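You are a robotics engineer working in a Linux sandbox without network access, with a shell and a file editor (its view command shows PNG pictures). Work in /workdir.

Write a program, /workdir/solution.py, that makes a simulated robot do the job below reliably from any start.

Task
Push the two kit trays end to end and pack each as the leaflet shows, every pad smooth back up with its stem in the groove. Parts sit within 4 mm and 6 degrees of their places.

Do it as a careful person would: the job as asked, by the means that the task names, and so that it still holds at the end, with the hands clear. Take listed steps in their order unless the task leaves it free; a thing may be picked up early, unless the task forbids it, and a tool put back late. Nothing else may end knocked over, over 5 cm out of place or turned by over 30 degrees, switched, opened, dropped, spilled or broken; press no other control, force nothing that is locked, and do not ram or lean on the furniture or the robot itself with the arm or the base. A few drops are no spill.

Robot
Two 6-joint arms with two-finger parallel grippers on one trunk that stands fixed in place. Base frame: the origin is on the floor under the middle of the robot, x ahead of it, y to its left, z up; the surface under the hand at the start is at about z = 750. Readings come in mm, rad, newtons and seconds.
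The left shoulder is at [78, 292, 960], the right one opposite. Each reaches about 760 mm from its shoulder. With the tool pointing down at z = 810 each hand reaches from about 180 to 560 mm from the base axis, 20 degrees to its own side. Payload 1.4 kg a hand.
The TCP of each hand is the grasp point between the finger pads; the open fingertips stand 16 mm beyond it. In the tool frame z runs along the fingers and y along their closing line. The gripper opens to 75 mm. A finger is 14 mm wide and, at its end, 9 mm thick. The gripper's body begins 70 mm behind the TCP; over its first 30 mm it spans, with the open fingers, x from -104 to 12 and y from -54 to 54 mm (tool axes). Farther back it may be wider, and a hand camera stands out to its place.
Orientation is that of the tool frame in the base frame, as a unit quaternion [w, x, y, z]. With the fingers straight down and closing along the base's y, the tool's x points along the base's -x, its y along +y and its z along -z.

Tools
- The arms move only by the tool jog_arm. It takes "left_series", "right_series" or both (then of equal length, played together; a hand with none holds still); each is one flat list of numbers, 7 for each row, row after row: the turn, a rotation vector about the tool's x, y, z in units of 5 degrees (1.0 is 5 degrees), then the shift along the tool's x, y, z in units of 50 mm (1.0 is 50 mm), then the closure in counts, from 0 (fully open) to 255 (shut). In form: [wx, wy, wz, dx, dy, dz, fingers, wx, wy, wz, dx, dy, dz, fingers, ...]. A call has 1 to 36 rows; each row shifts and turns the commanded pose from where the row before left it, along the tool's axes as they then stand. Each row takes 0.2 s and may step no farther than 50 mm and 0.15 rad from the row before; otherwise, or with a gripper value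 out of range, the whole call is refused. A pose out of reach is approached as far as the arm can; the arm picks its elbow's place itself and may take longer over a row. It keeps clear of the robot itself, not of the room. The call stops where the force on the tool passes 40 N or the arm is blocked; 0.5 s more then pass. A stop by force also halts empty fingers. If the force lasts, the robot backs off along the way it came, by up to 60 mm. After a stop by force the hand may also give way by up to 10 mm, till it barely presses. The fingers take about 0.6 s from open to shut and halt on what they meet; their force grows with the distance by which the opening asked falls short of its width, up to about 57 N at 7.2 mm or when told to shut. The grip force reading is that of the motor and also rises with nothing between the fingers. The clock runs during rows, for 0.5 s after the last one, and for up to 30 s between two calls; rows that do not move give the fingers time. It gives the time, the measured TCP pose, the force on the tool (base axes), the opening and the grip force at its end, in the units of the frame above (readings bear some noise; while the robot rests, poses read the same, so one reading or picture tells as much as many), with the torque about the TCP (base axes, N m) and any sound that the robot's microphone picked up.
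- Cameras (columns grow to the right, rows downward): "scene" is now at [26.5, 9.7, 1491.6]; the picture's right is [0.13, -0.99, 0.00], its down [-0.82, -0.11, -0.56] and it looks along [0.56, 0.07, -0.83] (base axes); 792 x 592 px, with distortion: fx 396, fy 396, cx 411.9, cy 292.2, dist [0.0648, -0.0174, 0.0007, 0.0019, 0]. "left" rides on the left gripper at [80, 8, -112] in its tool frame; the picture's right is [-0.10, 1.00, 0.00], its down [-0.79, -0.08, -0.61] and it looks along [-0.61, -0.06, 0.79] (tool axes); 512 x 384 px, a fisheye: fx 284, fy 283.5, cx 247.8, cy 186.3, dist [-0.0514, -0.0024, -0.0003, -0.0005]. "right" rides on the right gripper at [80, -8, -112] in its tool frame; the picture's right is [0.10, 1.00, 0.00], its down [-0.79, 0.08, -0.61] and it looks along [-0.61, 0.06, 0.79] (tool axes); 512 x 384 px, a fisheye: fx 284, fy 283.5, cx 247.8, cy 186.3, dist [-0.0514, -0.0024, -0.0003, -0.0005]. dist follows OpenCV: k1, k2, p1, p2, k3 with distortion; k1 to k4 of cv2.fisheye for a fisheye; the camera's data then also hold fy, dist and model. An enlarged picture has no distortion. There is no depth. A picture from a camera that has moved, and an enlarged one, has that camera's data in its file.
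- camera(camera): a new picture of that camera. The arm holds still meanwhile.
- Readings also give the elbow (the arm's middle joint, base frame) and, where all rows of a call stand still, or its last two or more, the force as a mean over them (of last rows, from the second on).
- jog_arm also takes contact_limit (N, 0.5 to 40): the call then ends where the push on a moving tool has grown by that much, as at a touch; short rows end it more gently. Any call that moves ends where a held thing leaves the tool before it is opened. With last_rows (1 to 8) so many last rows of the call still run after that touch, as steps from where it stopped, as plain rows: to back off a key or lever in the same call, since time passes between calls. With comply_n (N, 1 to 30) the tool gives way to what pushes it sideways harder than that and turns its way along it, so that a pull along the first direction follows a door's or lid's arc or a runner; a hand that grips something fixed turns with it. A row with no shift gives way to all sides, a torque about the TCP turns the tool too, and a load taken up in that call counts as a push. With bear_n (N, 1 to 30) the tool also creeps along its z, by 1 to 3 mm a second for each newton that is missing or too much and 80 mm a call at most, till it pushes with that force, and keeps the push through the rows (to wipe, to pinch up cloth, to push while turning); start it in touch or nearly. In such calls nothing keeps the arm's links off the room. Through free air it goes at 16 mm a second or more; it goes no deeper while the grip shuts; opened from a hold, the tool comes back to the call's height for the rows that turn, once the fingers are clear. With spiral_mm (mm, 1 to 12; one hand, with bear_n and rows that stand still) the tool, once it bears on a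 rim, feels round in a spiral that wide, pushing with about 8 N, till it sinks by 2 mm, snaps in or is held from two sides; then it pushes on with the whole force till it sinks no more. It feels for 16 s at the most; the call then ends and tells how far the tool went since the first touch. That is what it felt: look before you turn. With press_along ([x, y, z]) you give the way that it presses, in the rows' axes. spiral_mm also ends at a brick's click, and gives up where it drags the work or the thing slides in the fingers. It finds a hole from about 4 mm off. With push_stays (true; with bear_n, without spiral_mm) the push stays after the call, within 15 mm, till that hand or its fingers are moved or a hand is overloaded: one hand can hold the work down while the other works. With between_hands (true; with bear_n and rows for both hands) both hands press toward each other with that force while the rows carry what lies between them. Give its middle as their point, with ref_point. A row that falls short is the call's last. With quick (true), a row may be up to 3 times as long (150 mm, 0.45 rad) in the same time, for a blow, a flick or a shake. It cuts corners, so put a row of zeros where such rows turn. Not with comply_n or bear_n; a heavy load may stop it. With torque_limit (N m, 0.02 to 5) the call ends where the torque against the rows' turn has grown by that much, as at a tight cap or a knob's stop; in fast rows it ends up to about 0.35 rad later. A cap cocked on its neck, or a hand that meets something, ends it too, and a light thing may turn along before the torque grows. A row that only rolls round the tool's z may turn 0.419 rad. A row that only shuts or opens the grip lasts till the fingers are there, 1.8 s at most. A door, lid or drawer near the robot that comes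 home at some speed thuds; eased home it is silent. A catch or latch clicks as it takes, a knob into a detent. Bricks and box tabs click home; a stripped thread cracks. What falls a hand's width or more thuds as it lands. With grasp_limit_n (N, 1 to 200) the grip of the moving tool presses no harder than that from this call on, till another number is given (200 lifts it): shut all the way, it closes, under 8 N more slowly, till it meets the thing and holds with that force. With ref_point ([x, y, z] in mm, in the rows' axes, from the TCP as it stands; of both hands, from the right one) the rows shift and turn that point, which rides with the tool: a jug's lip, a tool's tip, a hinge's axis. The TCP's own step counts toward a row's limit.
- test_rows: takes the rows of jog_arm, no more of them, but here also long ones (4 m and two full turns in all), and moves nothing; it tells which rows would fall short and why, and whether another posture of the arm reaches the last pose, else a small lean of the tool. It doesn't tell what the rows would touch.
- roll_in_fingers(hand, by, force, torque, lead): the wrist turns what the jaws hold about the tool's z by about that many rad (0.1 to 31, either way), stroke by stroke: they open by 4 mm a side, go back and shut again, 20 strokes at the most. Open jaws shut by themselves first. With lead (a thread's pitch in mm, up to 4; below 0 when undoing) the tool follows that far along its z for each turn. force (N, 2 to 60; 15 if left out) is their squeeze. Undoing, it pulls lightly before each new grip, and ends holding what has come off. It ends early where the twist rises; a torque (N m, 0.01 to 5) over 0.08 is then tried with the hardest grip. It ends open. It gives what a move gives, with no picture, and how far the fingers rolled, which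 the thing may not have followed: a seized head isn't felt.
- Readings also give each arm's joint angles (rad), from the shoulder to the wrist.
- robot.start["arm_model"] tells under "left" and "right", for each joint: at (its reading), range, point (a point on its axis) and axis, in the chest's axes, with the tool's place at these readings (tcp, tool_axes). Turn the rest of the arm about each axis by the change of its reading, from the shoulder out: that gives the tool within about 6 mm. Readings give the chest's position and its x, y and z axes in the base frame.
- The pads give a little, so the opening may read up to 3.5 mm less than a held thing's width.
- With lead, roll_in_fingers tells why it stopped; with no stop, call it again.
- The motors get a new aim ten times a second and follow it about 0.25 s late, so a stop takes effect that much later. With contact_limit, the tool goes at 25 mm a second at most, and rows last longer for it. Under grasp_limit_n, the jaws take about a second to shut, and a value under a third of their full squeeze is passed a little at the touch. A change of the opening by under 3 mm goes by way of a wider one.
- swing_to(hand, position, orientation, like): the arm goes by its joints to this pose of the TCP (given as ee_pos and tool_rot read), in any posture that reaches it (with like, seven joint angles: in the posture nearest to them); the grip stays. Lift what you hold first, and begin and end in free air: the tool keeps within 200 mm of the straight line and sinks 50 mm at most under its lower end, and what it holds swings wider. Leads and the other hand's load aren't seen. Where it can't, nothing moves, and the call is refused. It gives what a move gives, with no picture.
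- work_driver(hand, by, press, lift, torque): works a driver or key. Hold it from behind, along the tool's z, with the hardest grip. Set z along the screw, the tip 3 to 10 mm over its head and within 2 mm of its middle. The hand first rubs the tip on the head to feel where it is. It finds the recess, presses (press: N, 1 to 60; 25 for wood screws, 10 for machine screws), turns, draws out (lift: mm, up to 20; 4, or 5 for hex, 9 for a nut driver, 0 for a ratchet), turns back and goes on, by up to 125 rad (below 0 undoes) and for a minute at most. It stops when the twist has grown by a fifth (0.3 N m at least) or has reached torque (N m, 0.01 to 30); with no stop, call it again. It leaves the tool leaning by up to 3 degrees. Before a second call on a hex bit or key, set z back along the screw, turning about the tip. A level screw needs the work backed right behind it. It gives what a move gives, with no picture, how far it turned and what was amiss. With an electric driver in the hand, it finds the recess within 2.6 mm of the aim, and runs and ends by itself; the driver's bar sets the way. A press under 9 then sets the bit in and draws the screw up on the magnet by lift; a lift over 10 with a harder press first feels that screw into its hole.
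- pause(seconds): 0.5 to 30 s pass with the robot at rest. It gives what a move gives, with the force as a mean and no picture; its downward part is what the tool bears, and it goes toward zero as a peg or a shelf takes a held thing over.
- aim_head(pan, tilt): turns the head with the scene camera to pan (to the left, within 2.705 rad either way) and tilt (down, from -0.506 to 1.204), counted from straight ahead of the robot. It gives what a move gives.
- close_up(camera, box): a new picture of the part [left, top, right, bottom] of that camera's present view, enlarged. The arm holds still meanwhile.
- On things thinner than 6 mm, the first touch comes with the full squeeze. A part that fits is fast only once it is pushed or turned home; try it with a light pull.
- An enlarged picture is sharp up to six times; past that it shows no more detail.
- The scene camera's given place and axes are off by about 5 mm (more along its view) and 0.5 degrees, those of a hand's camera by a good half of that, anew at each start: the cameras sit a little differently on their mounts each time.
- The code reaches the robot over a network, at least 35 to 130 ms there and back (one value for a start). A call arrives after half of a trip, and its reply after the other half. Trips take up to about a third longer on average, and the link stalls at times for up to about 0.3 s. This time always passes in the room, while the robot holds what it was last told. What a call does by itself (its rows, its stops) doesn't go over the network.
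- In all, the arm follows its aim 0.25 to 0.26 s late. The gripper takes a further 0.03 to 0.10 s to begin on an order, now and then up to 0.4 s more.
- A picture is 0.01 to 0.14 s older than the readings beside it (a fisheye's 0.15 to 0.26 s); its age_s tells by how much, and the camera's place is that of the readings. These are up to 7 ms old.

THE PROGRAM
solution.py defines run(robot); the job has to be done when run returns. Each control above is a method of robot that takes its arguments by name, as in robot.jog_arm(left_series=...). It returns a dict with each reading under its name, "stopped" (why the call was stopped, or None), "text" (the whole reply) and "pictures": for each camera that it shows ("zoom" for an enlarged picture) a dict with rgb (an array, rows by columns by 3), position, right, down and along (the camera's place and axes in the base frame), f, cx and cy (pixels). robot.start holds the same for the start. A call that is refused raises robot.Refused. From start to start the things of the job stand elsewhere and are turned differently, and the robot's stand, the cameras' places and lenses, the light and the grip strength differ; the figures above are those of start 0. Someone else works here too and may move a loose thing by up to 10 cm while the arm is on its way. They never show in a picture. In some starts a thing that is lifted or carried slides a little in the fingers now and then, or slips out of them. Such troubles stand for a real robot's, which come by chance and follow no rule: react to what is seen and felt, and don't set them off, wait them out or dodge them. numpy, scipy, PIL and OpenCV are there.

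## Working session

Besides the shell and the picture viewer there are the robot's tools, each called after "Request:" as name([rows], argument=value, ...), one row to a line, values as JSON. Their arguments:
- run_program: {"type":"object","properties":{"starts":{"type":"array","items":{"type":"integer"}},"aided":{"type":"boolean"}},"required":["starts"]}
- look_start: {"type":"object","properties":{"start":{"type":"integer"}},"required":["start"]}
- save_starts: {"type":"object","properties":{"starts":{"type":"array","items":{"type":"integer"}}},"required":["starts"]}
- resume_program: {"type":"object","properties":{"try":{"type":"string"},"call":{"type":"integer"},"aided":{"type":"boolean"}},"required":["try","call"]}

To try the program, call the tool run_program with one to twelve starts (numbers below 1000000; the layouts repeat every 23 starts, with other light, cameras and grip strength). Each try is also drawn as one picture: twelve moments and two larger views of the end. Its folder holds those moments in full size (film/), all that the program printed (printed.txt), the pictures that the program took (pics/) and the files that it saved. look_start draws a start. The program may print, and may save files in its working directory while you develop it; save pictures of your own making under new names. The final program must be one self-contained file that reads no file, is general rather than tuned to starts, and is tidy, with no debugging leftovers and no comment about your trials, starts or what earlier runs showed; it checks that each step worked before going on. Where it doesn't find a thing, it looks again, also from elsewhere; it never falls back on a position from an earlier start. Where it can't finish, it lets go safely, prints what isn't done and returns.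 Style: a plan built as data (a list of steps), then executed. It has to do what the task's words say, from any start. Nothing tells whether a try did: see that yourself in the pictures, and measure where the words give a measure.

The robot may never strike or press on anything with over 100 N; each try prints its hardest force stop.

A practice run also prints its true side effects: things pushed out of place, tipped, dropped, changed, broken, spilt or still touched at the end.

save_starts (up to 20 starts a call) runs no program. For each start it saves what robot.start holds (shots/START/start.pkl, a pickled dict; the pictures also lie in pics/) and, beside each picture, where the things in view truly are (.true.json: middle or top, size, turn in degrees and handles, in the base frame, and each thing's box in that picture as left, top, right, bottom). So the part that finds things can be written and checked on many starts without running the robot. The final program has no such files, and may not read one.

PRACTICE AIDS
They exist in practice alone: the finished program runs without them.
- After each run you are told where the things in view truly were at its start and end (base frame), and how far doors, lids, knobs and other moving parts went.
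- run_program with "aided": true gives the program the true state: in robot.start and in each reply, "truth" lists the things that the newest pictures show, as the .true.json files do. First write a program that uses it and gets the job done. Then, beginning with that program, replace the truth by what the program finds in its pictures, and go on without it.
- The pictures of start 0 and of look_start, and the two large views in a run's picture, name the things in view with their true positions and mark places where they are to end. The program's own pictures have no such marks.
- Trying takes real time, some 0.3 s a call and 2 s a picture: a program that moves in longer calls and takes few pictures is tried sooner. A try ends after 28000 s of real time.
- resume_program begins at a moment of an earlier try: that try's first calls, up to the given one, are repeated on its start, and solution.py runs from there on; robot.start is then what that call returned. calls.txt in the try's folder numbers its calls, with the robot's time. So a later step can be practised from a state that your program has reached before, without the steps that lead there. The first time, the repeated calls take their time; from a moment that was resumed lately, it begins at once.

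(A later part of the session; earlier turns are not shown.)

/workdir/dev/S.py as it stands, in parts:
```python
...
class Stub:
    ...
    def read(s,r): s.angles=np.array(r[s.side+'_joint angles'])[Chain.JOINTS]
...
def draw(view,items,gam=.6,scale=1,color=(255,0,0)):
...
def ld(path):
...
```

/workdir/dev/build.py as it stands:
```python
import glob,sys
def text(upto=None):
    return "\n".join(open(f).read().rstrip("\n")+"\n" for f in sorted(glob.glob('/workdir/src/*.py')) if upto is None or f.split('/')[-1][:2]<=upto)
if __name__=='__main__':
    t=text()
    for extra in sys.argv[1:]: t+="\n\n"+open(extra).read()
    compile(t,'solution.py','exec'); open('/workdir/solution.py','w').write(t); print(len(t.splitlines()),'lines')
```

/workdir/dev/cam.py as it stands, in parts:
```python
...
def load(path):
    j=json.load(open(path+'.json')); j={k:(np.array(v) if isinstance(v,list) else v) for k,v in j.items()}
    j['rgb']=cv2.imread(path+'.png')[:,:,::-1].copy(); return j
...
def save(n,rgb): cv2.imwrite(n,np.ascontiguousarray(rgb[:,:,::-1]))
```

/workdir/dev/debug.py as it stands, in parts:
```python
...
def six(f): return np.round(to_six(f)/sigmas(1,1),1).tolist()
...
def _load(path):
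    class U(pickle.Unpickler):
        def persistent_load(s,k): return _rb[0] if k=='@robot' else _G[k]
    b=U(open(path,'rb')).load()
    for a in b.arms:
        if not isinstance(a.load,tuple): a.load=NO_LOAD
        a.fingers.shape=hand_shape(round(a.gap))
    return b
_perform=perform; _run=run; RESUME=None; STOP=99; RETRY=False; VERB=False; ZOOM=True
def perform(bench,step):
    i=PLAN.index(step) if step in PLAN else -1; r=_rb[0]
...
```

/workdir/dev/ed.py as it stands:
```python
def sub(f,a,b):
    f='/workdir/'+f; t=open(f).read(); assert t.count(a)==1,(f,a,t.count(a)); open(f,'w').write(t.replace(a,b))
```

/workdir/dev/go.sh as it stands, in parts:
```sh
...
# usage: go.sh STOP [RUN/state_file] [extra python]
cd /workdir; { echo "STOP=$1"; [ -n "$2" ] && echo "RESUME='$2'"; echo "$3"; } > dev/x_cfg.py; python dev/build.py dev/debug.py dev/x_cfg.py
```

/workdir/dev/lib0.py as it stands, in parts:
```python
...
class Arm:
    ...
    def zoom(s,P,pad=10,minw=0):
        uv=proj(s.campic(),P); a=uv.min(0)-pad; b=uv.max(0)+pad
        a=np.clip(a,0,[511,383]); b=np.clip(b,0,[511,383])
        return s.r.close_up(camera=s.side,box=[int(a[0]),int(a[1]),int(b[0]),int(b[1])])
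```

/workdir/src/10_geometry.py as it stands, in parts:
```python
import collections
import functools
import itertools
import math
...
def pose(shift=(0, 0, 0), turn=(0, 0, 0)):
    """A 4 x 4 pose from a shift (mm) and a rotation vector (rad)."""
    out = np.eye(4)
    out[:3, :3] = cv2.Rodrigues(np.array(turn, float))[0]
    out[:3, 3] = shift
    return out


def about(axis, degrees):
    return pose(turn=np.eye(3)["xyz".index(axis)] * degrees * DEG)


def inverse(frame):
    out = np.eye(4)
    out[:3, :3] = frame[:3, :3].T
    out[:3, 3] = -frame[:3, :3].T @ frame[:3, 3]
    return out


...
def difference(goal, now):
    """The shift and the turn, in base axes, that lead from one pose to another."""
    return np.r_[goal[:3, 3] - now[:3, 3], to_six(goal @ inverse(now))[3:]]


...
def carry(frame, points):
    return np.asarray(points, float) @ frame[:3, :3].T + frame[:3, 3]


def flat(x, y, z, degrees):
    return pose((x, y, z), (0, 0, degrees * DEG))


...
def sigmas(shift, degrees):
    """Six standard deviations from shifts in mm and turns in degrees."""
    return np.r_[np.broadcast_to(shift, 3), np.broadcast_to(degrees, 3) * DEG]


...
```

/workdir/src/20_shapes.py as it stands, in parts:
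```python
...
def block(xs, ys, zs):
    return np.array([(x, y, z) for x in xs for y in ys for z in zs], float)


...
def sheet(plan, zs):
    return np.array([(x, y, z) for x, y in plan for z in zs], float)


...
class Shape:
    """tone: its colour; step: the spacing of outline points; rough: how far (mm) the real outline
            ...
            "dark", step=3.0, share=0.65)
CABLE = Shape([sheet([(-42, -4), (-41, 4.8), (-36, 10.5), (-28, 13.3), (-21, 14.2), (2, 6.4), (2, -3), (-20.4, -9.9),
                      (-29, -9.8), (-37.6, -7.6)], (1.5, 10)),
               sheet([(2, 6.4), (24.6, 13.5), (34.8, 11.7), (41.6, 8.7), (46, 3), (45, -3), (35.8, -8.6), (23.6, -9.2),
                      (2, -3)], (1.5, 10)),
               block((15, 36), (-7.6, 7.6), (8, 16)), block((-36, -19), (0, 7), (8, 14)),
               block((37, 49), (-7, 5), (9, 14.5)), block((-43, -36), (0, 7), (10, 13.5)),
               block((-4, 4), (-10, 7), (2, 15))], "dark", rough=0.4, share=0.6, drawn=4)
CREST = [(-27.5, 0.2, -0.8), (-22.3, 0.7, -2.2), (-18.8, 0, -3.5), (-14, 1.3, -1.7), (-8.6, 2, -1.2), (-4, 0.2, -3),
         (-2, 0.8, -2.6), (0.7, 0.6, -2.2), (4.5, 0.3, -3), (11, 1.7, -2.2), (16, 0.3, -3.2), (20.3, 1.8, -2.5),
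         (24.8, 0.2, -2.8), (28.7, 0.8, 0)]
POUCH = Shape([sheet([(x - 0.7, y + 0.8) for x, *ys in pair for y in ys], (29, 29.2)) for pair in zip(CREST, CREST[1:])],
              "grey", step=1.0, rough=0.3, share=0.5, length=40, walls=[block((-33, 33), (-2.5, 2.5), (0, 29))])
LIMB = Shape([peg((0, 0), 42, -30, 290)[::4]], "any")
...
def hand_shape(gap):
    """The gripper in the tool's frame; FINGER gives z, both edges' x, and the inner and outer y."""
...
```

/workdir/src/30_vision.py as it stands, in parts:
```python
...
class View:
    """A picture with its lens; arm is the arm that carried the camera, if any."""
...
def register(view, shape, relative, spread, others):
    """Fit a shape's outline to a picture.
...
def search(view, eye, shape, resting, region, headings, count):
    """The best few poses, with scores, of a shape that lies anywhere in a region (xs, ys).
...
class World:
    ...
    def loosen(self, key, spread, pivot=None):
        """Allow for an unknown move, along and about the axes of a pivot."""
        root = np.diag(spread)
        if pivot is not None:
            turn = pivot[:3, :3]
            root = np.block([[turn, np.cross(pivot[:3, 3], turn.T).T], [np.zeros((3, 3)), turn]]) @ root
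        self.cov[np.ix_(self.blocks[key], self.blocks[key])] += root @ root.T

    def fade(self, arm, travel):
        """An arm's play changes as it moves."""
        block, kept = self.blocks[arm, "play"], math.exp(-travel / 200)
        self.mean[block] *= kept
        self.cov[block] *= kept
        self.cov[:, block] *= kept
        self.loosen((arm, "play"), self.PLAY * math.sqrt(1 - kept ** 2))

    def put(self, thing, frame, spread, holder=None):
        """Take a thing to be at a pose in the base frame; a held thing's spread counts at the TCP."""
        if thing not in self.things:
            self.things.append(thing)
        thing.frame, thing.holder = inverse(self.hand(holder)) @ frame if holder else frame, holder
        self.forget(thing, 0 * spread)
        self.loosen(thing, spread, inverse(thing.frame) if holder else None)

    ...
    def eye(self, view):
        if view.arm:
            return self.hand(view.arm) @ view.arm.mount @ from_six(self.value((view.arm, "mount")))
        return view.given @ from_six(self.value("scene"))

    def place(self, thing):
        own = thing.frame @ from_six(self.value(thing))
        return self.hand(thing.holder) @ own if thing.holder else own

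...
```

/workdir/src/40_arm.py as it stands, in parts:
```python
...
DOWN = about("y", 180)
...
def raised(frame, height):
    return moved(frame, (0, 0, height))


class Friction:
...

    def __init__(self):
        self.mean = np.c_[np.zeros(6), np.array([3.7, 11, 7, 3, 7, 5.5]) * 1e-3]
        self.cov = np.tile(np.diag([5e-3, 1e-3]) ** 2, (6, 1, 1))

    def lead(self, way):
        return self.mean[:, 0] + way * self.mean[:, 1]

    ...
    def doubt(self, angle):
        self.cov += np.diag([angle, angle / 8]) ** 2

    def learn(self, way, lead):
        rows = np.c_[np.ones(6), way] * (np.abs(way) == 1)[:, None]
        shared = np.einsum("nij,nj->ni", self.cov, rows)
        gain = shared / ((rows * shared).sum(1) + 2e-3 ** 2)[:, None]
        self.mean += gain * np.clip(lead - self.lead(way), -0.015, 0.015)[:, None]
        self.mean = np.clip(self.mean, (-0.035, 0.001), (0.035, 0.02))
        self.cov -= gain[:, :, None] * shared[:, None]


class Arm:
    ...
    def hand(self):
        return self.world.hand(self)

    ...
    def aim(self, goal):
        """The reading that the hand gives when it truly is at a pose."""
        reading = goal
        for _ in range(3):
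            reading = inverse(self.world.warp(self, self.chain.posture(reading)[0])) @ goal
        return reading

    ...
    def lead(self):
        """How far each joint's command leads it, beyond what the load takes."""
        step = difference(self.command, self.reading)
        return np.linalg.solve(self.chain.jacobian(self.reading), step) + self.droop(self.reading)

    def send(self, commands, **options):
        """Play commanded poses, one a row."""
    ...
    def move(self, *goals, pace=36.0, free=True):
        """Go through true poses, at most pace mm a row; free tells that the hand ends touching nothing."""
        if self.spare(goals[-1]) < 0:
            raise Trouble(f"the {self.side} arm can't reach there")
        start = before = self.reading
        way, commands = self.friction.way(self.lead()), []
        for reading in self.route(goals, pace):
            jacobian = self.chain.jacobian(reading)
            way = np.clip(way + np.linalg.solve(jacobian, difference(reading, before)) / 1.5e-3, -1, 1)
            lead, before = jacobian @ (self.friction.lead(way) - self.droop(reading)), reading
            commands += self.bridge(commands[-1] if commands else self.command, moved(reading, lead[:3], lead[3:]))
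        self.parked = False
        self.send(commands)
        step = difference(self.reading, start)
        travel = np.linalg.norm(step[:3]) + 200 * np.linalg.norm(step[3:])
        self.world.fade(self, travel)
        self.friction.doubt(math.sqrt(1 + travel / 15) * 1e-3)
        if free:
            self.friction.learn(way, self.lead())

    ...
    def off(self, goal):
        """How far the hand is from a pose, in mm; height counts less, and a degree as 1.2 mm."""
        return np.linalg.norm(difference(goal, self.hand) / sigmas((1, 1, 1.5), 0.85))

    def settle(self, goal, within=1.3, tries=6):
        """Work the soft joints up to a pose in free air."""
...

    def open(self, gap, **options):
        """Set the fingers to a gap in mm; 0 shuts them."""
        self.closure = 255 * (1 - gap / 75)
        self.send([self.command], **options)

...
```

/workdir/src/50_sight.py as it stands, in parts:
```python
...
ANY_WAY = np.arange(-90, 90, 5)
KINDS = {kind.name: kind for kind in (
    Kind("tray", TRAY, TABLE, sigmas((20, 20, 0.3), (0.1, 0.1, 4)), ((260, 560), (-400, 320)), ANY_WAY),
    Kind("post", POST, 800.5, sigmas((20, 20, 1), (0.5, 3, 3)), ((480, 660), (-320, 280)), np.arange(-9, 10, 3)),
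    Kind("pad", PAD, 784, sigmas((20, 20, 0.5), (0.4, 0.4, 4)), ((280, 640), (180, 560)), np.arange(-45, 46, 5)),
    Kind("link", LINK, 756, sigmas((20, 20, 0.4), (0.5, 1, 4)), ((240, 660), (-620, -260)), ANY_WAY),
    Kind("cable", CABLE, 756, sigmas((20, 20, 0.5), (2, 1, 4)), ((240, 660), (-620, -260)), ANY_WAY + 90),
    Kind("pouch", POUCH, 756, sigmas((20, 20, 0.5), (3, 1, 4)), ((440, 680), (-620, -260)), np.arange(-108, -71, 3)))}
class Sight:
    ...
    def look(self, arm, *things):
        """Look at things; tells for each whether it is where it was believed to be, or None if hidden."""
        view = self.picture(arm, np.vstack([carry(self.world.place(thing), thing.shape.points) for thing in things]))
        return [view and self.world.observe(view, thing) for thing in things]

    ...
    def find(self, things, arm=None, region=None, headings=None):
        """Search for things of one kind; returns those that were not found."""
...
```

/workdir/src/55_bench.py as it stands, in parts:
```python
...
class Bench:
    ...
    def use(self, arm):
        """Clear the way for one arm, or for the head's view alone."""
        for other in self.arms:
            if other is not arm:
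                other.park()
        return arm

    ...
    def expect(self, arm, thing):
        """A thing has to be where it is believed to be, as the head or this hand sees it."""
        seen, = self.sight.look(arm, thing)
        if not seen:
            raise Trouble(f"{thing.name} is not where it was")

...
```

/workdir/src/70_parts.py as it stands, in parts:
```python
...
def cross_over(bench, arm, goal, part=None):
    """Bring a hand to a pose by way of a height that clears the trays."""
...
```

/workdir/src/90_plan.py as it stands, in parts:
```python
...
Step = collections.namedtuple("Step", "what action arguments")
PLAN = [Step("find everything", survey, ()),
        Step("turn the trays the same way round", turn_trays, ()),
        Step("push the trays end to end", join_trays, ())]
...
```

View /workdir/v/a.png

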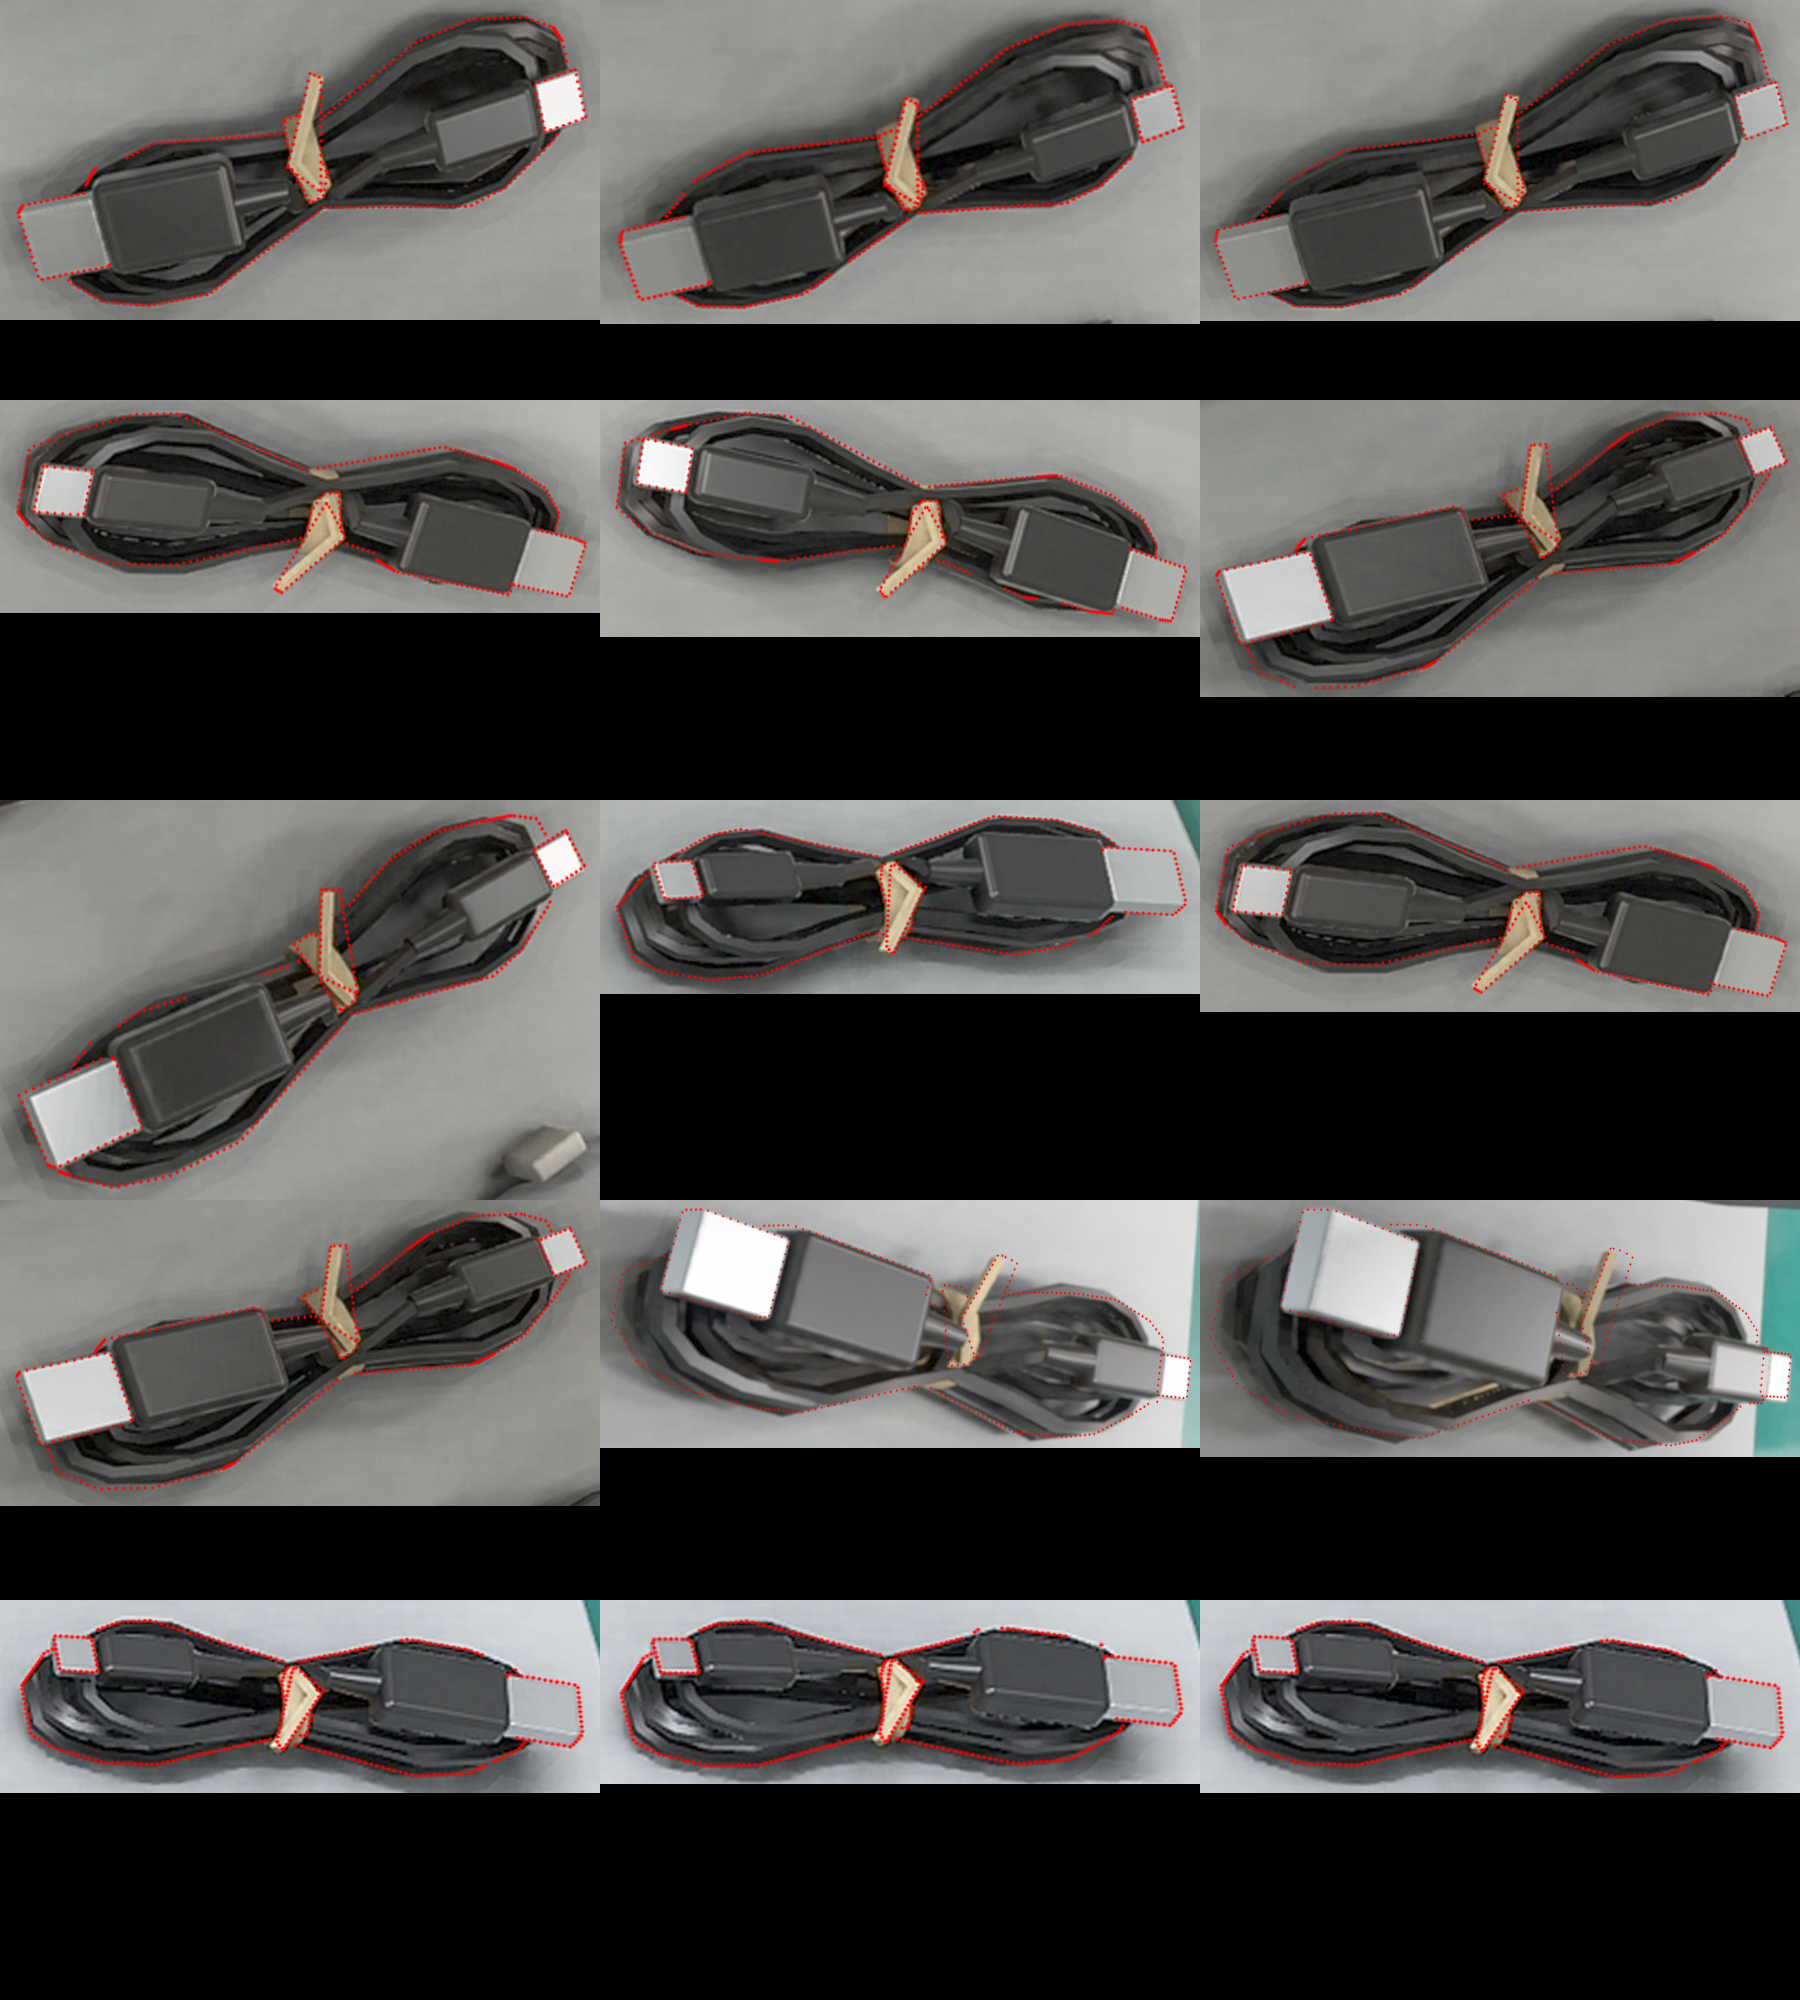

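```bash
cd /workdir/dev; python - <<'E'
t=open('../src/20_shapes.py').read()
a=t.index('CABLE = Shape('); b=t.index('CREST = [')
t=t[:a]+'''CABLE = Shape(
    [sheet([(-41.5, -4.1), (-41.3, 5.7), (-27.7, 12.9), (-21.5, 13.7), (2, 6), (2, -2.4), (-20.4, -9.1), (-29.6, -9.3),
            (-37.7, -6.8)], (-1.5, 9)),
     sheet([(2, 6.8), (24.2, 13.2), (34.6, 11.5), (41.5, 8.5), (45.2, 3.7), (44.5, -2.6), (34.6, -8.1), (24.9, -9.1),
            (2, -3)], (-1.5, 8)),
     carry(flat(15, 0, 0, -8.4), block((-1.4, 20.5), (-7.2, 7.1), (7, 16.3))), block((-35.6, -20), (-1.5, 6.8), (7, 15.2))],
    "dark", rough=0.4, share=0.6, length=50,
    marks=[carry(flat(15, 0, 0, -8.4), block((20.5, 32), (-5.3, 4.8), (11.8, 16.1))),
           block((-41.9, -35.6), (-1, 5.7), (14, 15.3)),
           sheet([(0.1, 4.2), (2.6, 4.7), (3.5, -1.6), (2.7, -6), (-0.2, -6), (-1.4, 1.3)], (9.5, 11)),
           sheet([(3.7, -2), (-3.7, -12.4), (-5.2, -11.6), (0.6, 1.5)], (11.8, 13.2))])
'''+t[b:]
open('../src/20_shapes.py','w').write(t)
E
python c_ori.py | grep cable | awk '{printf "%s %s %s | ", $2,$5,$6; if(NR%8==0) print ""}'; python - <<'E'
from S import *
for v,r in pickle.load(open('cabobs.pkl','rb')):
    a=register(v,CABLE,r,np.diag(sigmas((3,3,2),(1,1,3))**2),[]); b=register(v,CABLE,r@about('z',180),np.diag(sigmas((4,4,2),(1,1,3))**2),[]); print('%.2f %.2f L%d'%(a.share,b.share,a.length),end=' | ')
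E
```

```text
011_start15 0.83 0.55 | 011_start15 0.85 0.48 | 011_start15 0.78 0.49 | 011_start15 0.83 0.46 | 011_start15 0.79 0.52 | 011_start15 0.85 0.25 | 011_start15 0.80 0.48 | 015_start14 0.77 0.42 | 
015_start14 0.79 0.40 | 015_start14 0.72 0.36 | 015_start14 0.78 0.36 | 015_start14 0.70 0.40 | 015_start14 0.79 0.39 | 015_start14 0.76 0.45 | 015_start14 0.79 0.36 | 015_start14 0.77 0.33 | 
015_start14 0.77 0.35 | 015_start14 0.77 0.41 | 016_start15 0.82 0.47 | 016_start15 0.88 0.47 | 016_start15 0.81 0.47 | 016_start15 0.84 0.51 | 016_start15 0.81 0.51 | 016_start15 0.82 0.28 | 
016_start15 0.81 0.51 | 018_start14 0.74 0.40 | 018_start14 0.75 0.41 | 018_start14 0.80 0.39 | 018_start14 0.78 0.39 | 018_start14 0.72 0.53 | 018_start14 0.77 0.36 | 018_start14 0.70 0.38 | 
018_start14 0.81 0.29 | 018_start14 0.76 0.31 | 018_start14 0.76 0.40 | 018_start14 0.73 0.49 | 019_start14 0.77 0.38 | 019_start14 0.79 0.36 | 019_start14 0.74 0.47 | 019_start14 0.75 0.34 | 
019_start14 0.74 0.45 | 019_start14 0.79 0.34 | 019_start14 0.72 0.47 | 019_start14 0.81 0.33 | 019_start14 0.77 0.41 | 019_start14 0.77 0.41 | 019_start14 0.78 0.34 | 0.94 0.56 L304 | 0.95 0.56 L304 | 0.94 0.44 L296 | 0.93 0.51 L296 | 0.85 0.59 L328 | 0.92 0.68 L316 | 0.92 0.57 L334 | 0.89 0.57 L298 | 0.81 0.48 L304 | 0.87 0.63 L328 | 0.92 0.54 L334 | 0.82 0.57 L316 | 0.83 0.53 L310 | 0.76 0.39 L298 | 0.73 0.41 L290 | 0.81 0.37 L298 | 
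```

```bash
cd /workdir/dev; python - <<'E'
from ed import sub
sub('src/40_arm.py','''    def open(self, gap, **options):''','''    def press(self, goal):
        """Work up to a pose that something may block."""
        friction = copy.deepcopy(self.friction)
        for _ in range(3):
            self.move(goal, pace=6)
            if self.off(goal) < 1.5:
                break
        self.friction = friction

    def open(self, gap, **options):''')
sub('src/10_geometry.py','import collections\n','import collections\nimport copy\n')
sub('src/40_arm.py','''    def __init__(self):
        self.mean = np.c_[np.zeros(6), np.array([3.7, 11, 7, 3, 7, 5.5]) * 1e-3]
''','''    USUAL = np.c_[np.zeros(6), np.array([3.7, 11, 7, 3, 7, 5.5]) * 1e-3]

    def __init__(self):
        self.mean = self.USUAL.copy()
''')
sub('src/40_arm.py','''    def learn(self, way, lead):''','''    def fade(self, travel):
        """What was learnt holds only near the posture where it was learnt."""
        self.mean += (self.USUAL - self.mean) * (1 - np.exp(-travel / np.array([500, 4000])))
        self.doubt(math.sqrt(1 + travel / 15) * 1e-3)

    def learn(self, way, lead):''')
sub('src/40_arm.py','''        start = before = self.reading
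        way, commands = self.friction.way(self.lead()), []
''','''        way, commands, before = self.friction.way(self.lead()), [], self.reading
        step = difference(self.aim(goals[-1]), before)
        travel = np.linalg.norm(step[:3]) + 200 * np.linalg.norm(step[3:])
        self.friction.fade(travel)
''')
sub('src/40_arm.py','''        self.send(commands)
        step = difference(self.reading, start)
        travel = np.linalg.norm(step[:3]) + 200 * np.linalg.norm(step[3:])
        self.world.fade(self, travel)
        self.friction.doubt(math.sqrt(1 + travel / 15) * 1e-3)
''','''        self.world.fade(self, travel)
        self.send(commands)
''')
E
cat > x_cab.py <<'E'
def probe(bench):
    bench.use(None); cs=bench.things['cable']; print(bench.sight.find(cs)); part=min(cs,key=lambda c:bench.place(c)[0,3]); arm=bench.right; world=bench.world
    def tr():
        t=min([t for t in _rb[0].truth if 'cable' in t['name']],key=lambda t:np.linalg.norm(np.subtract(t['centre'],bench.place(part)[:3,3]))); return t['centre'],t['yaw'],t['tilt'],t['foot_top_z']
    for x,z in ((-3,3),(-30,3),(-19,3),(8,3),(20,3),(-3,7)):
        hold=pose((x,1,z))@about('y',-20)@DOWN@pose((-7,0,-16))
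        over=lambda d:bench.place(part)@hold@pose((0,0,-d))
        arm.closure=255*(1-40/75); cross_over(bench,arm,over(60)) if x==-3 and z==3 else arm.move(over(45))
        bench.expect(arm,part); arm.settle(over(14),2); arm.settle(over(0)); bench.expect(arm,part); print('== corner',x,z,'before',tr())
        src=bench.place(part); h0=arm.hand; arm.open(0,grasp_limit_n=25)
        world.put(part,src,sigmas((2,3,1),(6,3,4)),arm); bench.sight.look(arm,part); print('   closed',tr(),'corner in part',six(inverse(bench.place(part))@arm.hand@pose((7,0,16))@inverse(DOWN)))
        h=arm.hand; arm.move(raised(h,25),pace=15); world.loosen(part,sigmas(1,4),inverse(part.frame)); bench.sight.look(arm,part); print('   lifted',arm.gap,tr(),'corner in part',six(inverse(bench.place(part))@arm.hand@pose((7,0,16))@inverse(DOWN)))
        arm.press(h); arm.open(40); world.put(part,src,sigmas((3,4,.5),(1,1,5))); arm.move(over(45)); bench.expect(arm,part)
PLAN[11:]=[Step('probe',probe,())]
E
python build.py debug.py <(echo "RESUME='030_start14/state_11_388.pkl'") x_cab.py
```

```text
1546 lines
```

Request:
resume_program(try="030_start14", call=388, aided=true)

```text
start 14: the program crashed; ended at 593 s after 2 calls; force stops 0; side effects: none; picture: runs/031_start14/film.png
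truly, at the start (base frame, mm): kit post middle [568.0, 99.0, 804.0], turned 0.0 degrees; kit link arm middle [341.0, -391.0, 764.0], turned -90.0 degrees; kit charging pad middle [367.0, 382.0, 788.0], turned -79.0 degrees; kit screw pouch middle [546.0, -399.0, 771.0], turned -92.0 degrees; kit cable bundle middle [439.0, -395.0, 764.0], turned -94.0 degrees; kit tray middle [397.0, -136.0, 801.0], turned -80.0 degrees; kit post middle [568.0, -146.0, 804.0], turned 0.0 degrees; kit link arm middle [389.0, -393.0, 764.0], turned -93.0 degrees; kit charging pad middle [511.0, 402.0, 788.0], turned -84.0 degrees; kit screw pouch middle [596.0, -401.0, 771.0], turned -92.0 degrees; kit cable bundle middle [495.0, -397.0, 764.0], turned -91.0 degrees; kit tray middle [401.0, 154.0, 801.0], turned 90.0 degrees; post rest middle [558.0, -25.0, 775.0], turned -90.0 degrees; pad rest middle [439.0, 392.0, 767.0], turned -82.0 degrees; small parts board middle [461.0, -396.0, 759.0], turned -92.0 degrees; leaflet middle [718.0, -10.0, 1017.0], turned -91.0 degrees
truly, at the end (base frame, mm): kit post middle [389.0, 151.0, 805.0], turned -1.0 degrees; kit link arm middle [441.0, -123.0, 832.0], turned -89.0 degrees; kit charging pad middle [396.0, 124.0, 849.0], turned -90.0 degrees; kit screw pouch middle [365.0, 75.0, 836.0], turned 1.0 degrees; kit cable bundle middle [438.0, -395.0, 764.0], turned -94.0 degrees; kit tray middle [394.0, -84.0, 801.0], turned -89.0 degrees; kit post middle [393.0, -79.0, 805.0], turned 0.0 degrees; kit link arm middle [436.0, 112.0, 832.0], turned -91.0 degrees; kit charging pad middle [400.0, -111.0, 852.0], turned -89.0 degrees; kit screw pouch middle [369.0, -158.0, 835.0], turned -5.0 degrees; kit cable bundle middle [494.0,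 -397.0, 764.0], turned -91.0 degrees; kit tray middle [391.0, 151.0, 801.0], turned -89.0 degrees; pad rest middle [439.0, 392.0, 767.0], turned -82.0 degrees; small parts board middle [460.0, -396.0, 759.0], turned -92.0 degrees
== 11 probe call 388 t 0 real 77
[<<run_path>.Thing object at 0x7f2fcf14e3f0>, <<run_path>.Thing object at 0x7f2fcf14e4e0>]
Traceback (most recent call last):
  File "solution.py", line 1465, in run
    if not perform(b,s): print('not done',s.what); break
           ~~~~~~~^^^^^
  File "solution.py", line 1458, in perform
    return _perform(bench,step) if RETRY else _once(bench,step)
                                              ~~~~~^^^^^^^^^^^^
  File "solution.py", line 1507, in _once
    try: step.action(bench,*step.arguments); return True
         ~~~~~~~~~~~^^^^^^^^^^^^^^^^^^^^^^^
  File "solution.py", line 1534, in probe
    bench.use(None); cs=bench.things['cable']; print(bench.sight.find(cs)); part=min(cs,key=lambda c:bench.place(c)[0,3]); arm=bench.right; world=bench.world
                                                                                 ~~~^^^^^^^^^^^^^^^^^^^^^^^^^^^^^^^^^^^^^
  File "solution.py", line 1534, in <lambda>
    bench.use(None); cs=bench.things['cable']; print(bench.sight.find(cs)); part=min(cs,key=lambda c:bench.place(c)[0,3]); arm=bench.right; world=bench.world
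                                                                                                     ~~~~~~~~~~~^^^
  File "solution.py", line 1003, in place
    return self.world.place(thing)
           ~~~~~~~~~~~~~~~~^^^^^^^
  File "solution.py", line 609, in place
    own = thing.frame @ from_six(self.value(thing))
          ~~~~~~~~~~~~^~~~~~~~~~~~~~~~~~~~~~~~~~~~~
ValueError: matmul: Input operand 0 does not have enough dimensions (has 0, gufunc core with signature (n?,k),(k,m?)->(n?,m?) requires 1)
```

```bash
cd /workdir/dev; python - <<'E'
from ed import sub
sub('src/50_sight.py','((240, 660), (-620, -260)), ANY_WAY + 90),','((240, 660), (-620, -260)), np.arange(0, 360, 5)),')
E
python build.py debug.py <(echo "RESUME='030_start14/state_11_388.pkl'") x_cab.py
```

```text
1546 lines
```

Request:
resume_program(try="030_start14", call=388, aided=true)

```text
start 14: the program crashed; ended at 593 s after 2 calls; force stops 0; side effects: none; picture: runs/032_start14/film.png
truly, at the start (base frame, mm): kit post middle [568.0, 99.0, 804.0], turned 0.0 degrees; kit link arm middle [341.0, -391.0, 764.0], turned -90.0 degrees; kit charging pad middle [367.0, 382.0, 788.0], turned -79.0 degrees; kit screw pouch middle [546.0, -399.0, 771.0], turned -92.0 degrees; kit cable bundle middle [439.0, -395.0, 764.0], turned -94.0 degrees; kit tray middle [397.0, -136.0, 801.0], turned -80.0 degrees; kit post middle [568.0, -146.0, 804.0], turned 0.0 degrees; kit link arm middle [389.0, -393.0, 764.0], turned -93.0 degrees; kit charging pad middle [511.0, 402.0, 788.0], turned -84.0 degrees; kit screw pouch middle [596.0, -401.0, 771.0], turned -92.0 degrees; kit cable bundle middle [495.0, -397.0, 764.0], turned -91.0 degrees; kit tray middle [401.0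, 154.0, 801.0], turned 90.0 degrees; post rest middle [558.0, -25.0, 775.0], turned -90.0 degrees; pad rest middle [439.0, 392.0, 767.0], turned -82.0 degrees; small parts board middle [461.0, -396.0, 759.0], turned -92.0 degrees; leaflet middle [718.0, -10.0, 1017.0], turned -91.0 degrees
truly, at the end (base frame, mm): kit post middle [389.0, 151.0, 805.0], turned -1.0 degrees; kit link arm middle [441.0, -123.0, 832.0], turned -89.0 degrees; kit charging pad middle [396.0, 124.0, 849.0], turned -90.0 degrees; kit screw pouch middle [365.0, 75.0, 836.0], turned 1.0 degrees; kit cable bundle middle [438.0, -395.0, 764.0], turned -94.0 degrees; kit tray middle [394.0, -84.0, 801.0], turned -89.0 degrees; kit post middle [393.0, -79.0, 805.0], turned 0.0 degrees; kit link arm middle [436.0, 112.0, 832.0], turned -91.0 degrees; kit charging pad middle [400.0, -111.0, 852.0], turned -89.0 degrees; kit screw pouch middle [369.0, -158.0, 835.0], turned -5.0 degrees; kit cable bundle middle [494.0, -397.0, 764.0], turned -91.0 degrees; kit tray middle [391.0, 151.0, 801.0], turned -89.0 degrees; pad rest middle [439.0, 392.0, 767.0], turned -82.0 degrees; small parts board middle [460.0, -396.0, 759.0], turned -92.0 degrees
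== 11 probe call 388 t 0 real 0
[<<run_path>.Thing object at 0x7f87b574e3f0>, <<run_path>.Thing object at 0x7f87b574e4e0>]
Traceback (most recent call last):
  File "solution.py", line 1465, in run
    if not perform(b,s): print('not done',s.what); break
           ~~~~~~~^^^^^
  File "solution.py", line 1458, in perform
    return _perform(bench,step) if RETRY else _once(bench,step)
                                              ~~~~~^^^^^^^^^^^^
  File "solution.py", line 1507, in _once
    try: step.action(bench,*step.arguments); return True
         ~~~~~~~~~~~^^^^^^^^^^^^^^^^^^^^^^^
  File "solution.py", line 1534, in probe
    bench.use(None); cs=bench.things['cable']; print(bench.sight.find(cs)); part=min(cs,key=lambda c:bench.place(c)[0,3]); arm=bench.right; world=bench.world
                                                                                 ~~~^^^^^^^^^^^^^^^^^^^^^^^^^^^^^^^^^^^^^
  File "solution.py", line 1534, in <lambda>
    bench.use(None); cs=bench.things['cable']; print(bench.sight.find(cs)); part=min(cs,key=lambda c:bench.place(c)[0,3]); arm=bench.right; world=bench.world
                                                                                                     ~~~~~~~~~~~^^^
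  File "solution.py", line 1003, in place
    return self.world.place(thing)
           ~~~~~~~~~~~~~~~~^^^^^^^
  File "solution.py", line 609, in place
    own = thing.frame @ from_six(self.value(thing))
          ~~~~~~~~~~~~^~~~~~~~~~~~~~~~~~~~~~~~~~~~~
ValueError: matmul: Input operand 0 does not have enough dimensions (has 0, gufunc core with signature (n?,k),(k,m?)->(n?,m?) requires 1)
```

```bash
cd /workdir/dev; ls ../runs/032_start14/pics ../runs/032_start14/*.pkl; python - <<'E'
from S import *
b=ld('032_start14/state_11_388.pkl'); w=b.world
f=sorted(glob.glob('../runs/032_start14/pics/*zoom.png'))[-1]; v=View(load(f[:-4])); eye=w.eye(v); k=KINDS['cable']
t=time.time(); F=search(v,eye,k.shape,pose((0,0,k.height)),k.region,k.headings,7); print(time.time()-t,v.focal,v.size)
it=[]
for fr,s in F:
    fit=register(v,k.shape,inverse(eye)@fr,np.diag(sigmas(3,(1,1,3))**2),[]); print(six(fr),s,fit.share,fit.length); it.append((k.shape,fit.pose))
save('../v/a.png',draw(v,it[:2],scale=2))
E
```

```text
../runs/032_start14/state_11_388.pkl

../runs/032_start14/pics:
444_right.json
444_right.png
446_zoom.json
446_zoom.png
3.1903247833251953 [997.7 997.7] [792 588]
[437.5, -398.5, 756.0, 0.0, 0.0, -95.0] 0.5848037 0.7986577181208053 298.0
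[493.5, -401.3, 756.0, 0.0, 0.0, -95.0] 0.53447646 0.7724137931034483 290.0
[497.7, -440.5, 756.0, 0.0, 0.0, -80.0] 0.26230338 0.29931972789115646 294.0
[469.7, -387.3, 756.0, 0.0, 0.0, 0.0] 0.25608003 0.30625 320.0
[434.7, -437.7, 756.0, 0.0, 0.0, -90.0] 0.24699005 0.26573426573426573 286.0
[499.1, -359.3, 756.0, 0.0, 0.0, 85.0] 0.24094951 0.22085889570552147 326.0
[466.9, -426.5, 756.0, 0.0, 0.0, 0.0] 0.23607649 0.26875 320.0
```

View /workdir/v/a.png

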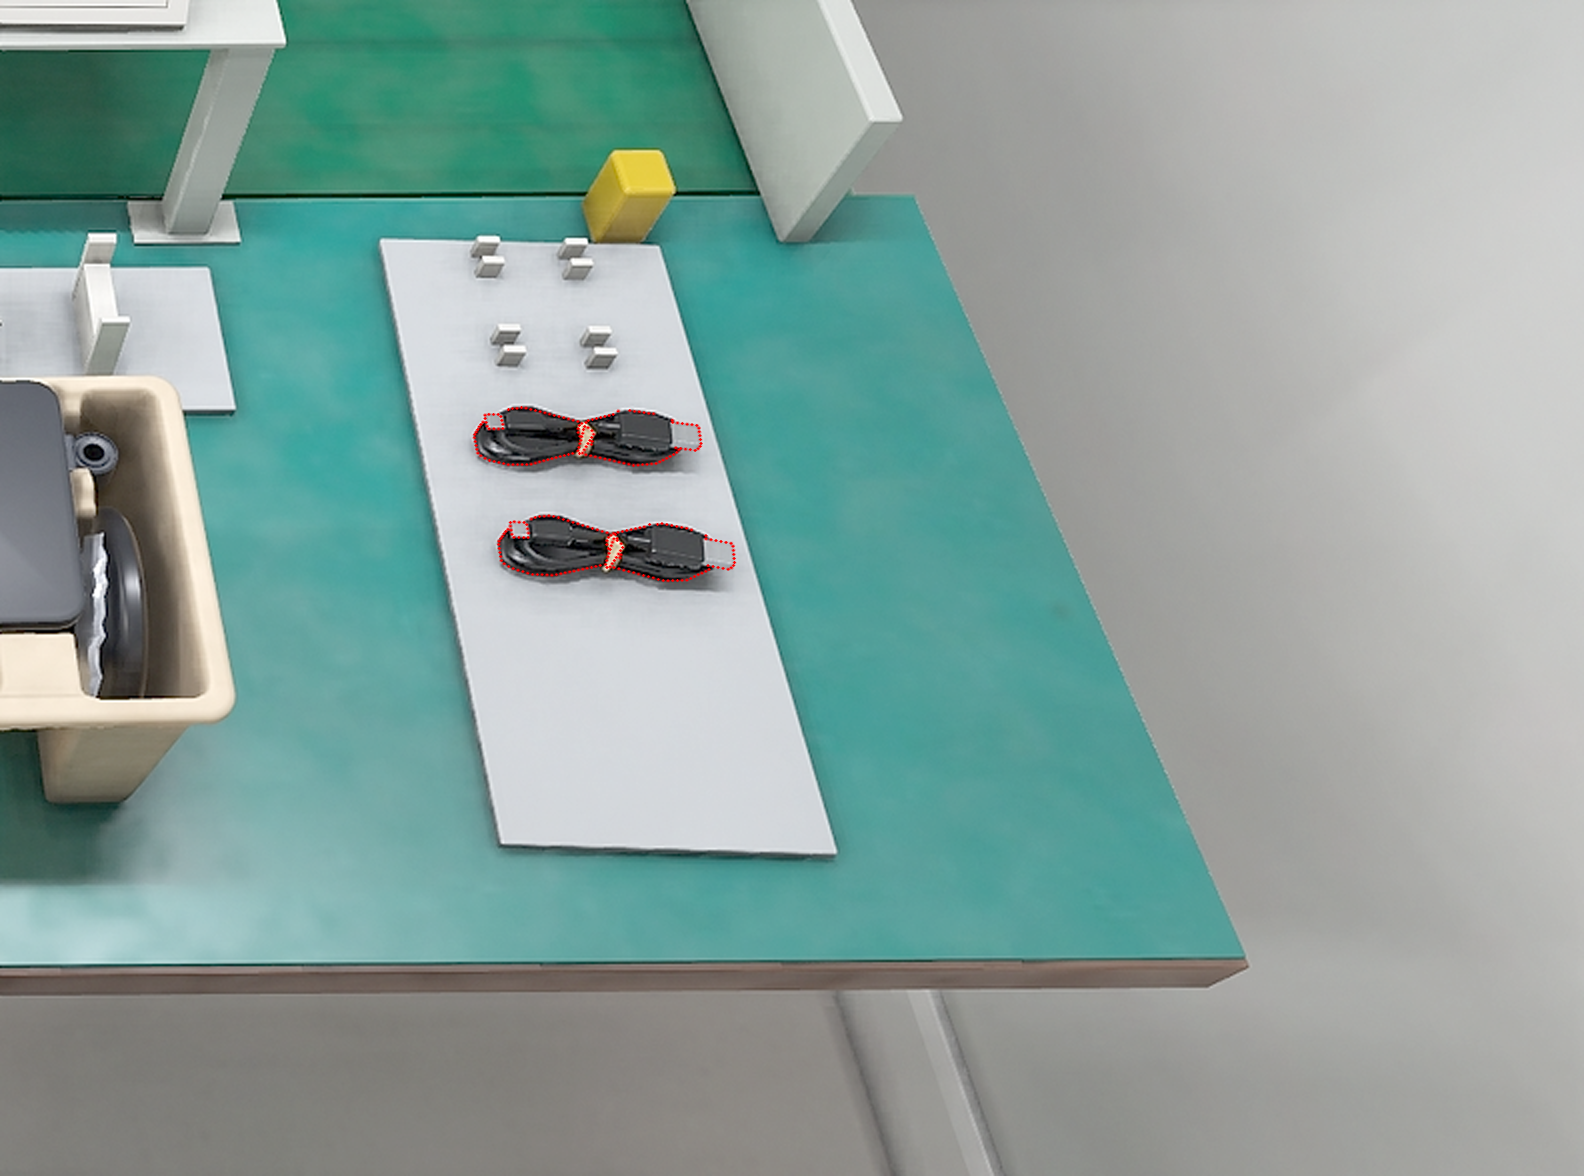

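```bash
cd /workdir/dev; python - <<'E'
from ed import sub
sub('dev/debug.py','''        a.fingers.shape=hand_shape(round(a.gap))
''','''        a.fingers.shape=hand_shape(round(a.gap))
    for k,ts in b.things.items():
        for t in ts: t.kind=KINDS[k]
''')
E
python build.py debug.py <(echo "RESUME='030_start14/state_11_388.pkl'") x_cab.py
```

```text
1548 lines
```

Request:
resume_program(try="030_start14", call=388, aided=true)

```text
start 14: the program ran to its end; ended at 710 s after 97 calls; force stops 0; side effects: none; picture: runs/033_start14/film.png
truly, at the start (base frame, mm): kit post middle [568.0, 99.0, 804.0], turned 0.0 degrees; kit link arm middle [341.0, -391.0, 764.0], turned -90.0 degrees; kit charging pad middle [367.0, 382.0, 788.0], turned -79.0 degrees; kit screw pouch middle [546.0, -399.0, 771.0], turned -92.0 degrees; kit cable bundle middle [439.0, -395.0, 764.0], turned -94.0 degrees; kit tray middle [397.0, -136.0, 801.0], turned -80.0 degrees; kit post middle [568.0, -146.0, 804.0], turned 0.0 degrees; kit link arm middle [389.0, -393.0, 764.0], turned -93.0 degrees; kit charging pad middle [511.0, 402.0, 788.0], turned -84.0 degrees; kit screw pouch middle [596.0, -401.0, 771.0], turned -92.0 degrees; kit cable bundle middle [495.0, -397.0, 764.0], turned -91.0 degrees; kit tray middle [401.0, 154.0, 801.0], turned 90.0 degrees; post rest middle [558.0, -25.0, 775.0], turned -90.0 degrees; pad rest middle [439.0, 392.0, 767.0], turned -82.0 degrees; small parts board middle [461.0, -396.0, 759.0], turned -92.0 degrees; leaflet middle [718.0, -10.0, 1017.0], turned -91.0 degrees
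truly, at the end (base frame, mm): kit post middle [389.0, 151.0, 805.0], turned -1.0 degrees; kit link arm middle [441.0, -123.0, 832.0], turned -89.0 degrees; kit charging pad middle [396.0, 124.0, 849.0], turned -90.0 degrees; kit screw pouch middle [365.0, 75.0, 836.0], turned 1.0 degrees; kit cable bundle middle [421.0, -397.0, 764.0], turned -91.0 degrees; kit tray middle [394.0, -84.0, 801.0], turned -89.0 degrees; kit post middle [393.0, -79.0, 805.0], turned 0.0 degrees; kit link arm middle [436.0, 112.0, 832.0], turned -91.0 degrees; kit charging pad middle [400.0, -111.0, 852.0], turned -89.0 degrees; kit screw pouch middle [369.0, -158.0, 835.0], turned -5.0 degrees; kit cable bundle middle [494.0, -398.0, 764.0], turned -91.0 degrees; kit tray middle [391.0, 151.0, 801.0], turned -89.0 degrees; pad rest middle [439.0, 392.0, 767.0], turned -82.0 degrees; small parts board middle [460.0, -396.0, 759.0], turned -92.0 degrees
v23 r cable 1: True 0.82 L310 d=[0.6, -2.8, 0.3, -0.2, -0.4, -0.6]
  v24 r cable 1: True 0.79 L310 d=[0.3, -0.2, 0.0, 0.0, -0.1, -0.1]
  settle r x1 [0.0, -1.2, 0.2, -0.1, 0.1, -0.2]
  settle r x1 [-0.9, -0.4, 0.3, -0.1, 0.1, -0.2]
  v25 r cable 1: True 0.77 L302 d=[0.7, -0.3, 0.4, -0.1, 0.0, -0.1]
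== corner 20 3 before ([426.0, -397.0, 764.0], -91.0, 0, [756.0, 773.0])
  open 0: gap 26.6 force 22.0 hand moved [2.0, 0.5, -2.4, 0.0, 0.1, 0.3]
  v26 r cable 1: True 0.77 L284 d=[-0.9, 1.4, 0.1, -0.1, 0.9, -1.3]
   closed ([426.0, -397.0, 764.0], -92.0, 0, [756.0, 773.0]) corner in part [21.0, -0.2, 1.5, 0.4, -20.9, 1.5]
  v27 r cable 1: True 0.75/0.79 L284 d=[0.3, -0.0, -0.3, -0.0, -0.5, -0.2]
   lifted 26.6 ([423.0, -396.0, 788.0], -92.0, 0, [780.0, 797.0]) corner in part [20.7, -0.1, 1.6, 0.4, -20.4, 1.7]
  open 40: gap 39.6 force 0.0 hand moved [-0.1, 0.0, -0.0, 0.0, 0.0, 0.0]
  v28 r cable 1: True 0.80 L310 d=[0.5, -2.4, 0.2, -0.3, -0.2, -0.8]
  v29 r cable 1: True 0.77 L310 d=[0.0, -0.2, -0.0, -0.1, -0.0, 0.0]
  settle r x3 [0.2, -0.4, -0.0, -0.1, -0.1, -0.0]
  settle r x3 [-0.4, 0.4, -0.4, -0.0, 0.1, -0.2]
  v30 r cable 1: True 0.69/0.70 L302 d=[1.0, -0.4, 0.6, -0.1, 0.0, -0.1]
== corner -3 7 before ([423.0, -397.0, 764.0], -92.0, 0, [756.0, 773.0])
  open 0: gap 15.9 force 21.9 hand moved [2.7, 0.3, -0.8, -0.0, -0.2, -0.1]
  v31 r cable 1: True 0.72/0.70 L198 d=[-0.4, 0.9, -0.3, 0.7, -0.4, -1.1]
   closed ([423.0, -398.0, 764.0], -92.0, 0, [756.0, 773.0]) corner in part [-3.4, 0.9, 6.6, -0.4, -19.6, 1.1]
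  v32 r cable 1: True 0.75 L194 d=[-1.0, -0.3, 0.2, -0.4, 3.2, -0.2]
   lifted 15.8 ([422.0, -397.0, 789.0], -92.0, 2, [779.0, 799.0]) corner in part [-2.7, 1.2, 6.3, 0.0, -22.8, 1.2]
  open 40: gap 39.7 force 0.0 hand moved [-0.0, 0.0, -0.0, 0.0, 0.0, 0.0]
  v33 r cable 1: True 0.75 L310 d=[-0.9, -1.6, -0.0, 0.1, -0.1, 0.0]
 TRUE post tray 151.0 [-2.  0. 55.] yaw -2.0 tilt 90 z [  7. 102.]
 TRUE link arm tray -84.0 [ 46.3 -39.8  82. ] yaw -90.0 tilt 0 z [73. 90.]
 TRUE charging pad tray 151.0 [  4.5 -27.1  99. ] yaw -91.0 tilt 0 z [ 95. 103.]
 TRUE screw pouch tray 151.0 [-27.3 -75.5  86. ] yaw 0.0 tilt 89 z [ 54. 117.]
 TRUE post tray -84.0 [-0.9  5.  55. ] yaw -1.0 tilt 90 z [  7. 102.]
 TRUE link arm tray 151.0 [ 44.3 -39.8  82. ] yaw -92.0 tilt 0 z [73. 90.]
 TRUE charging pad tray -84.0 [  5.5 -27.1 102. ] yaw -90.0 tilt 4 z [ 94. 110.]
 TRUE screw pouch tray -84.0 [-26.3 -73.6  85. ] yaw -6.0 tilt 93 z [ 56. 114.]
== end call 485 t 710 real 159
```

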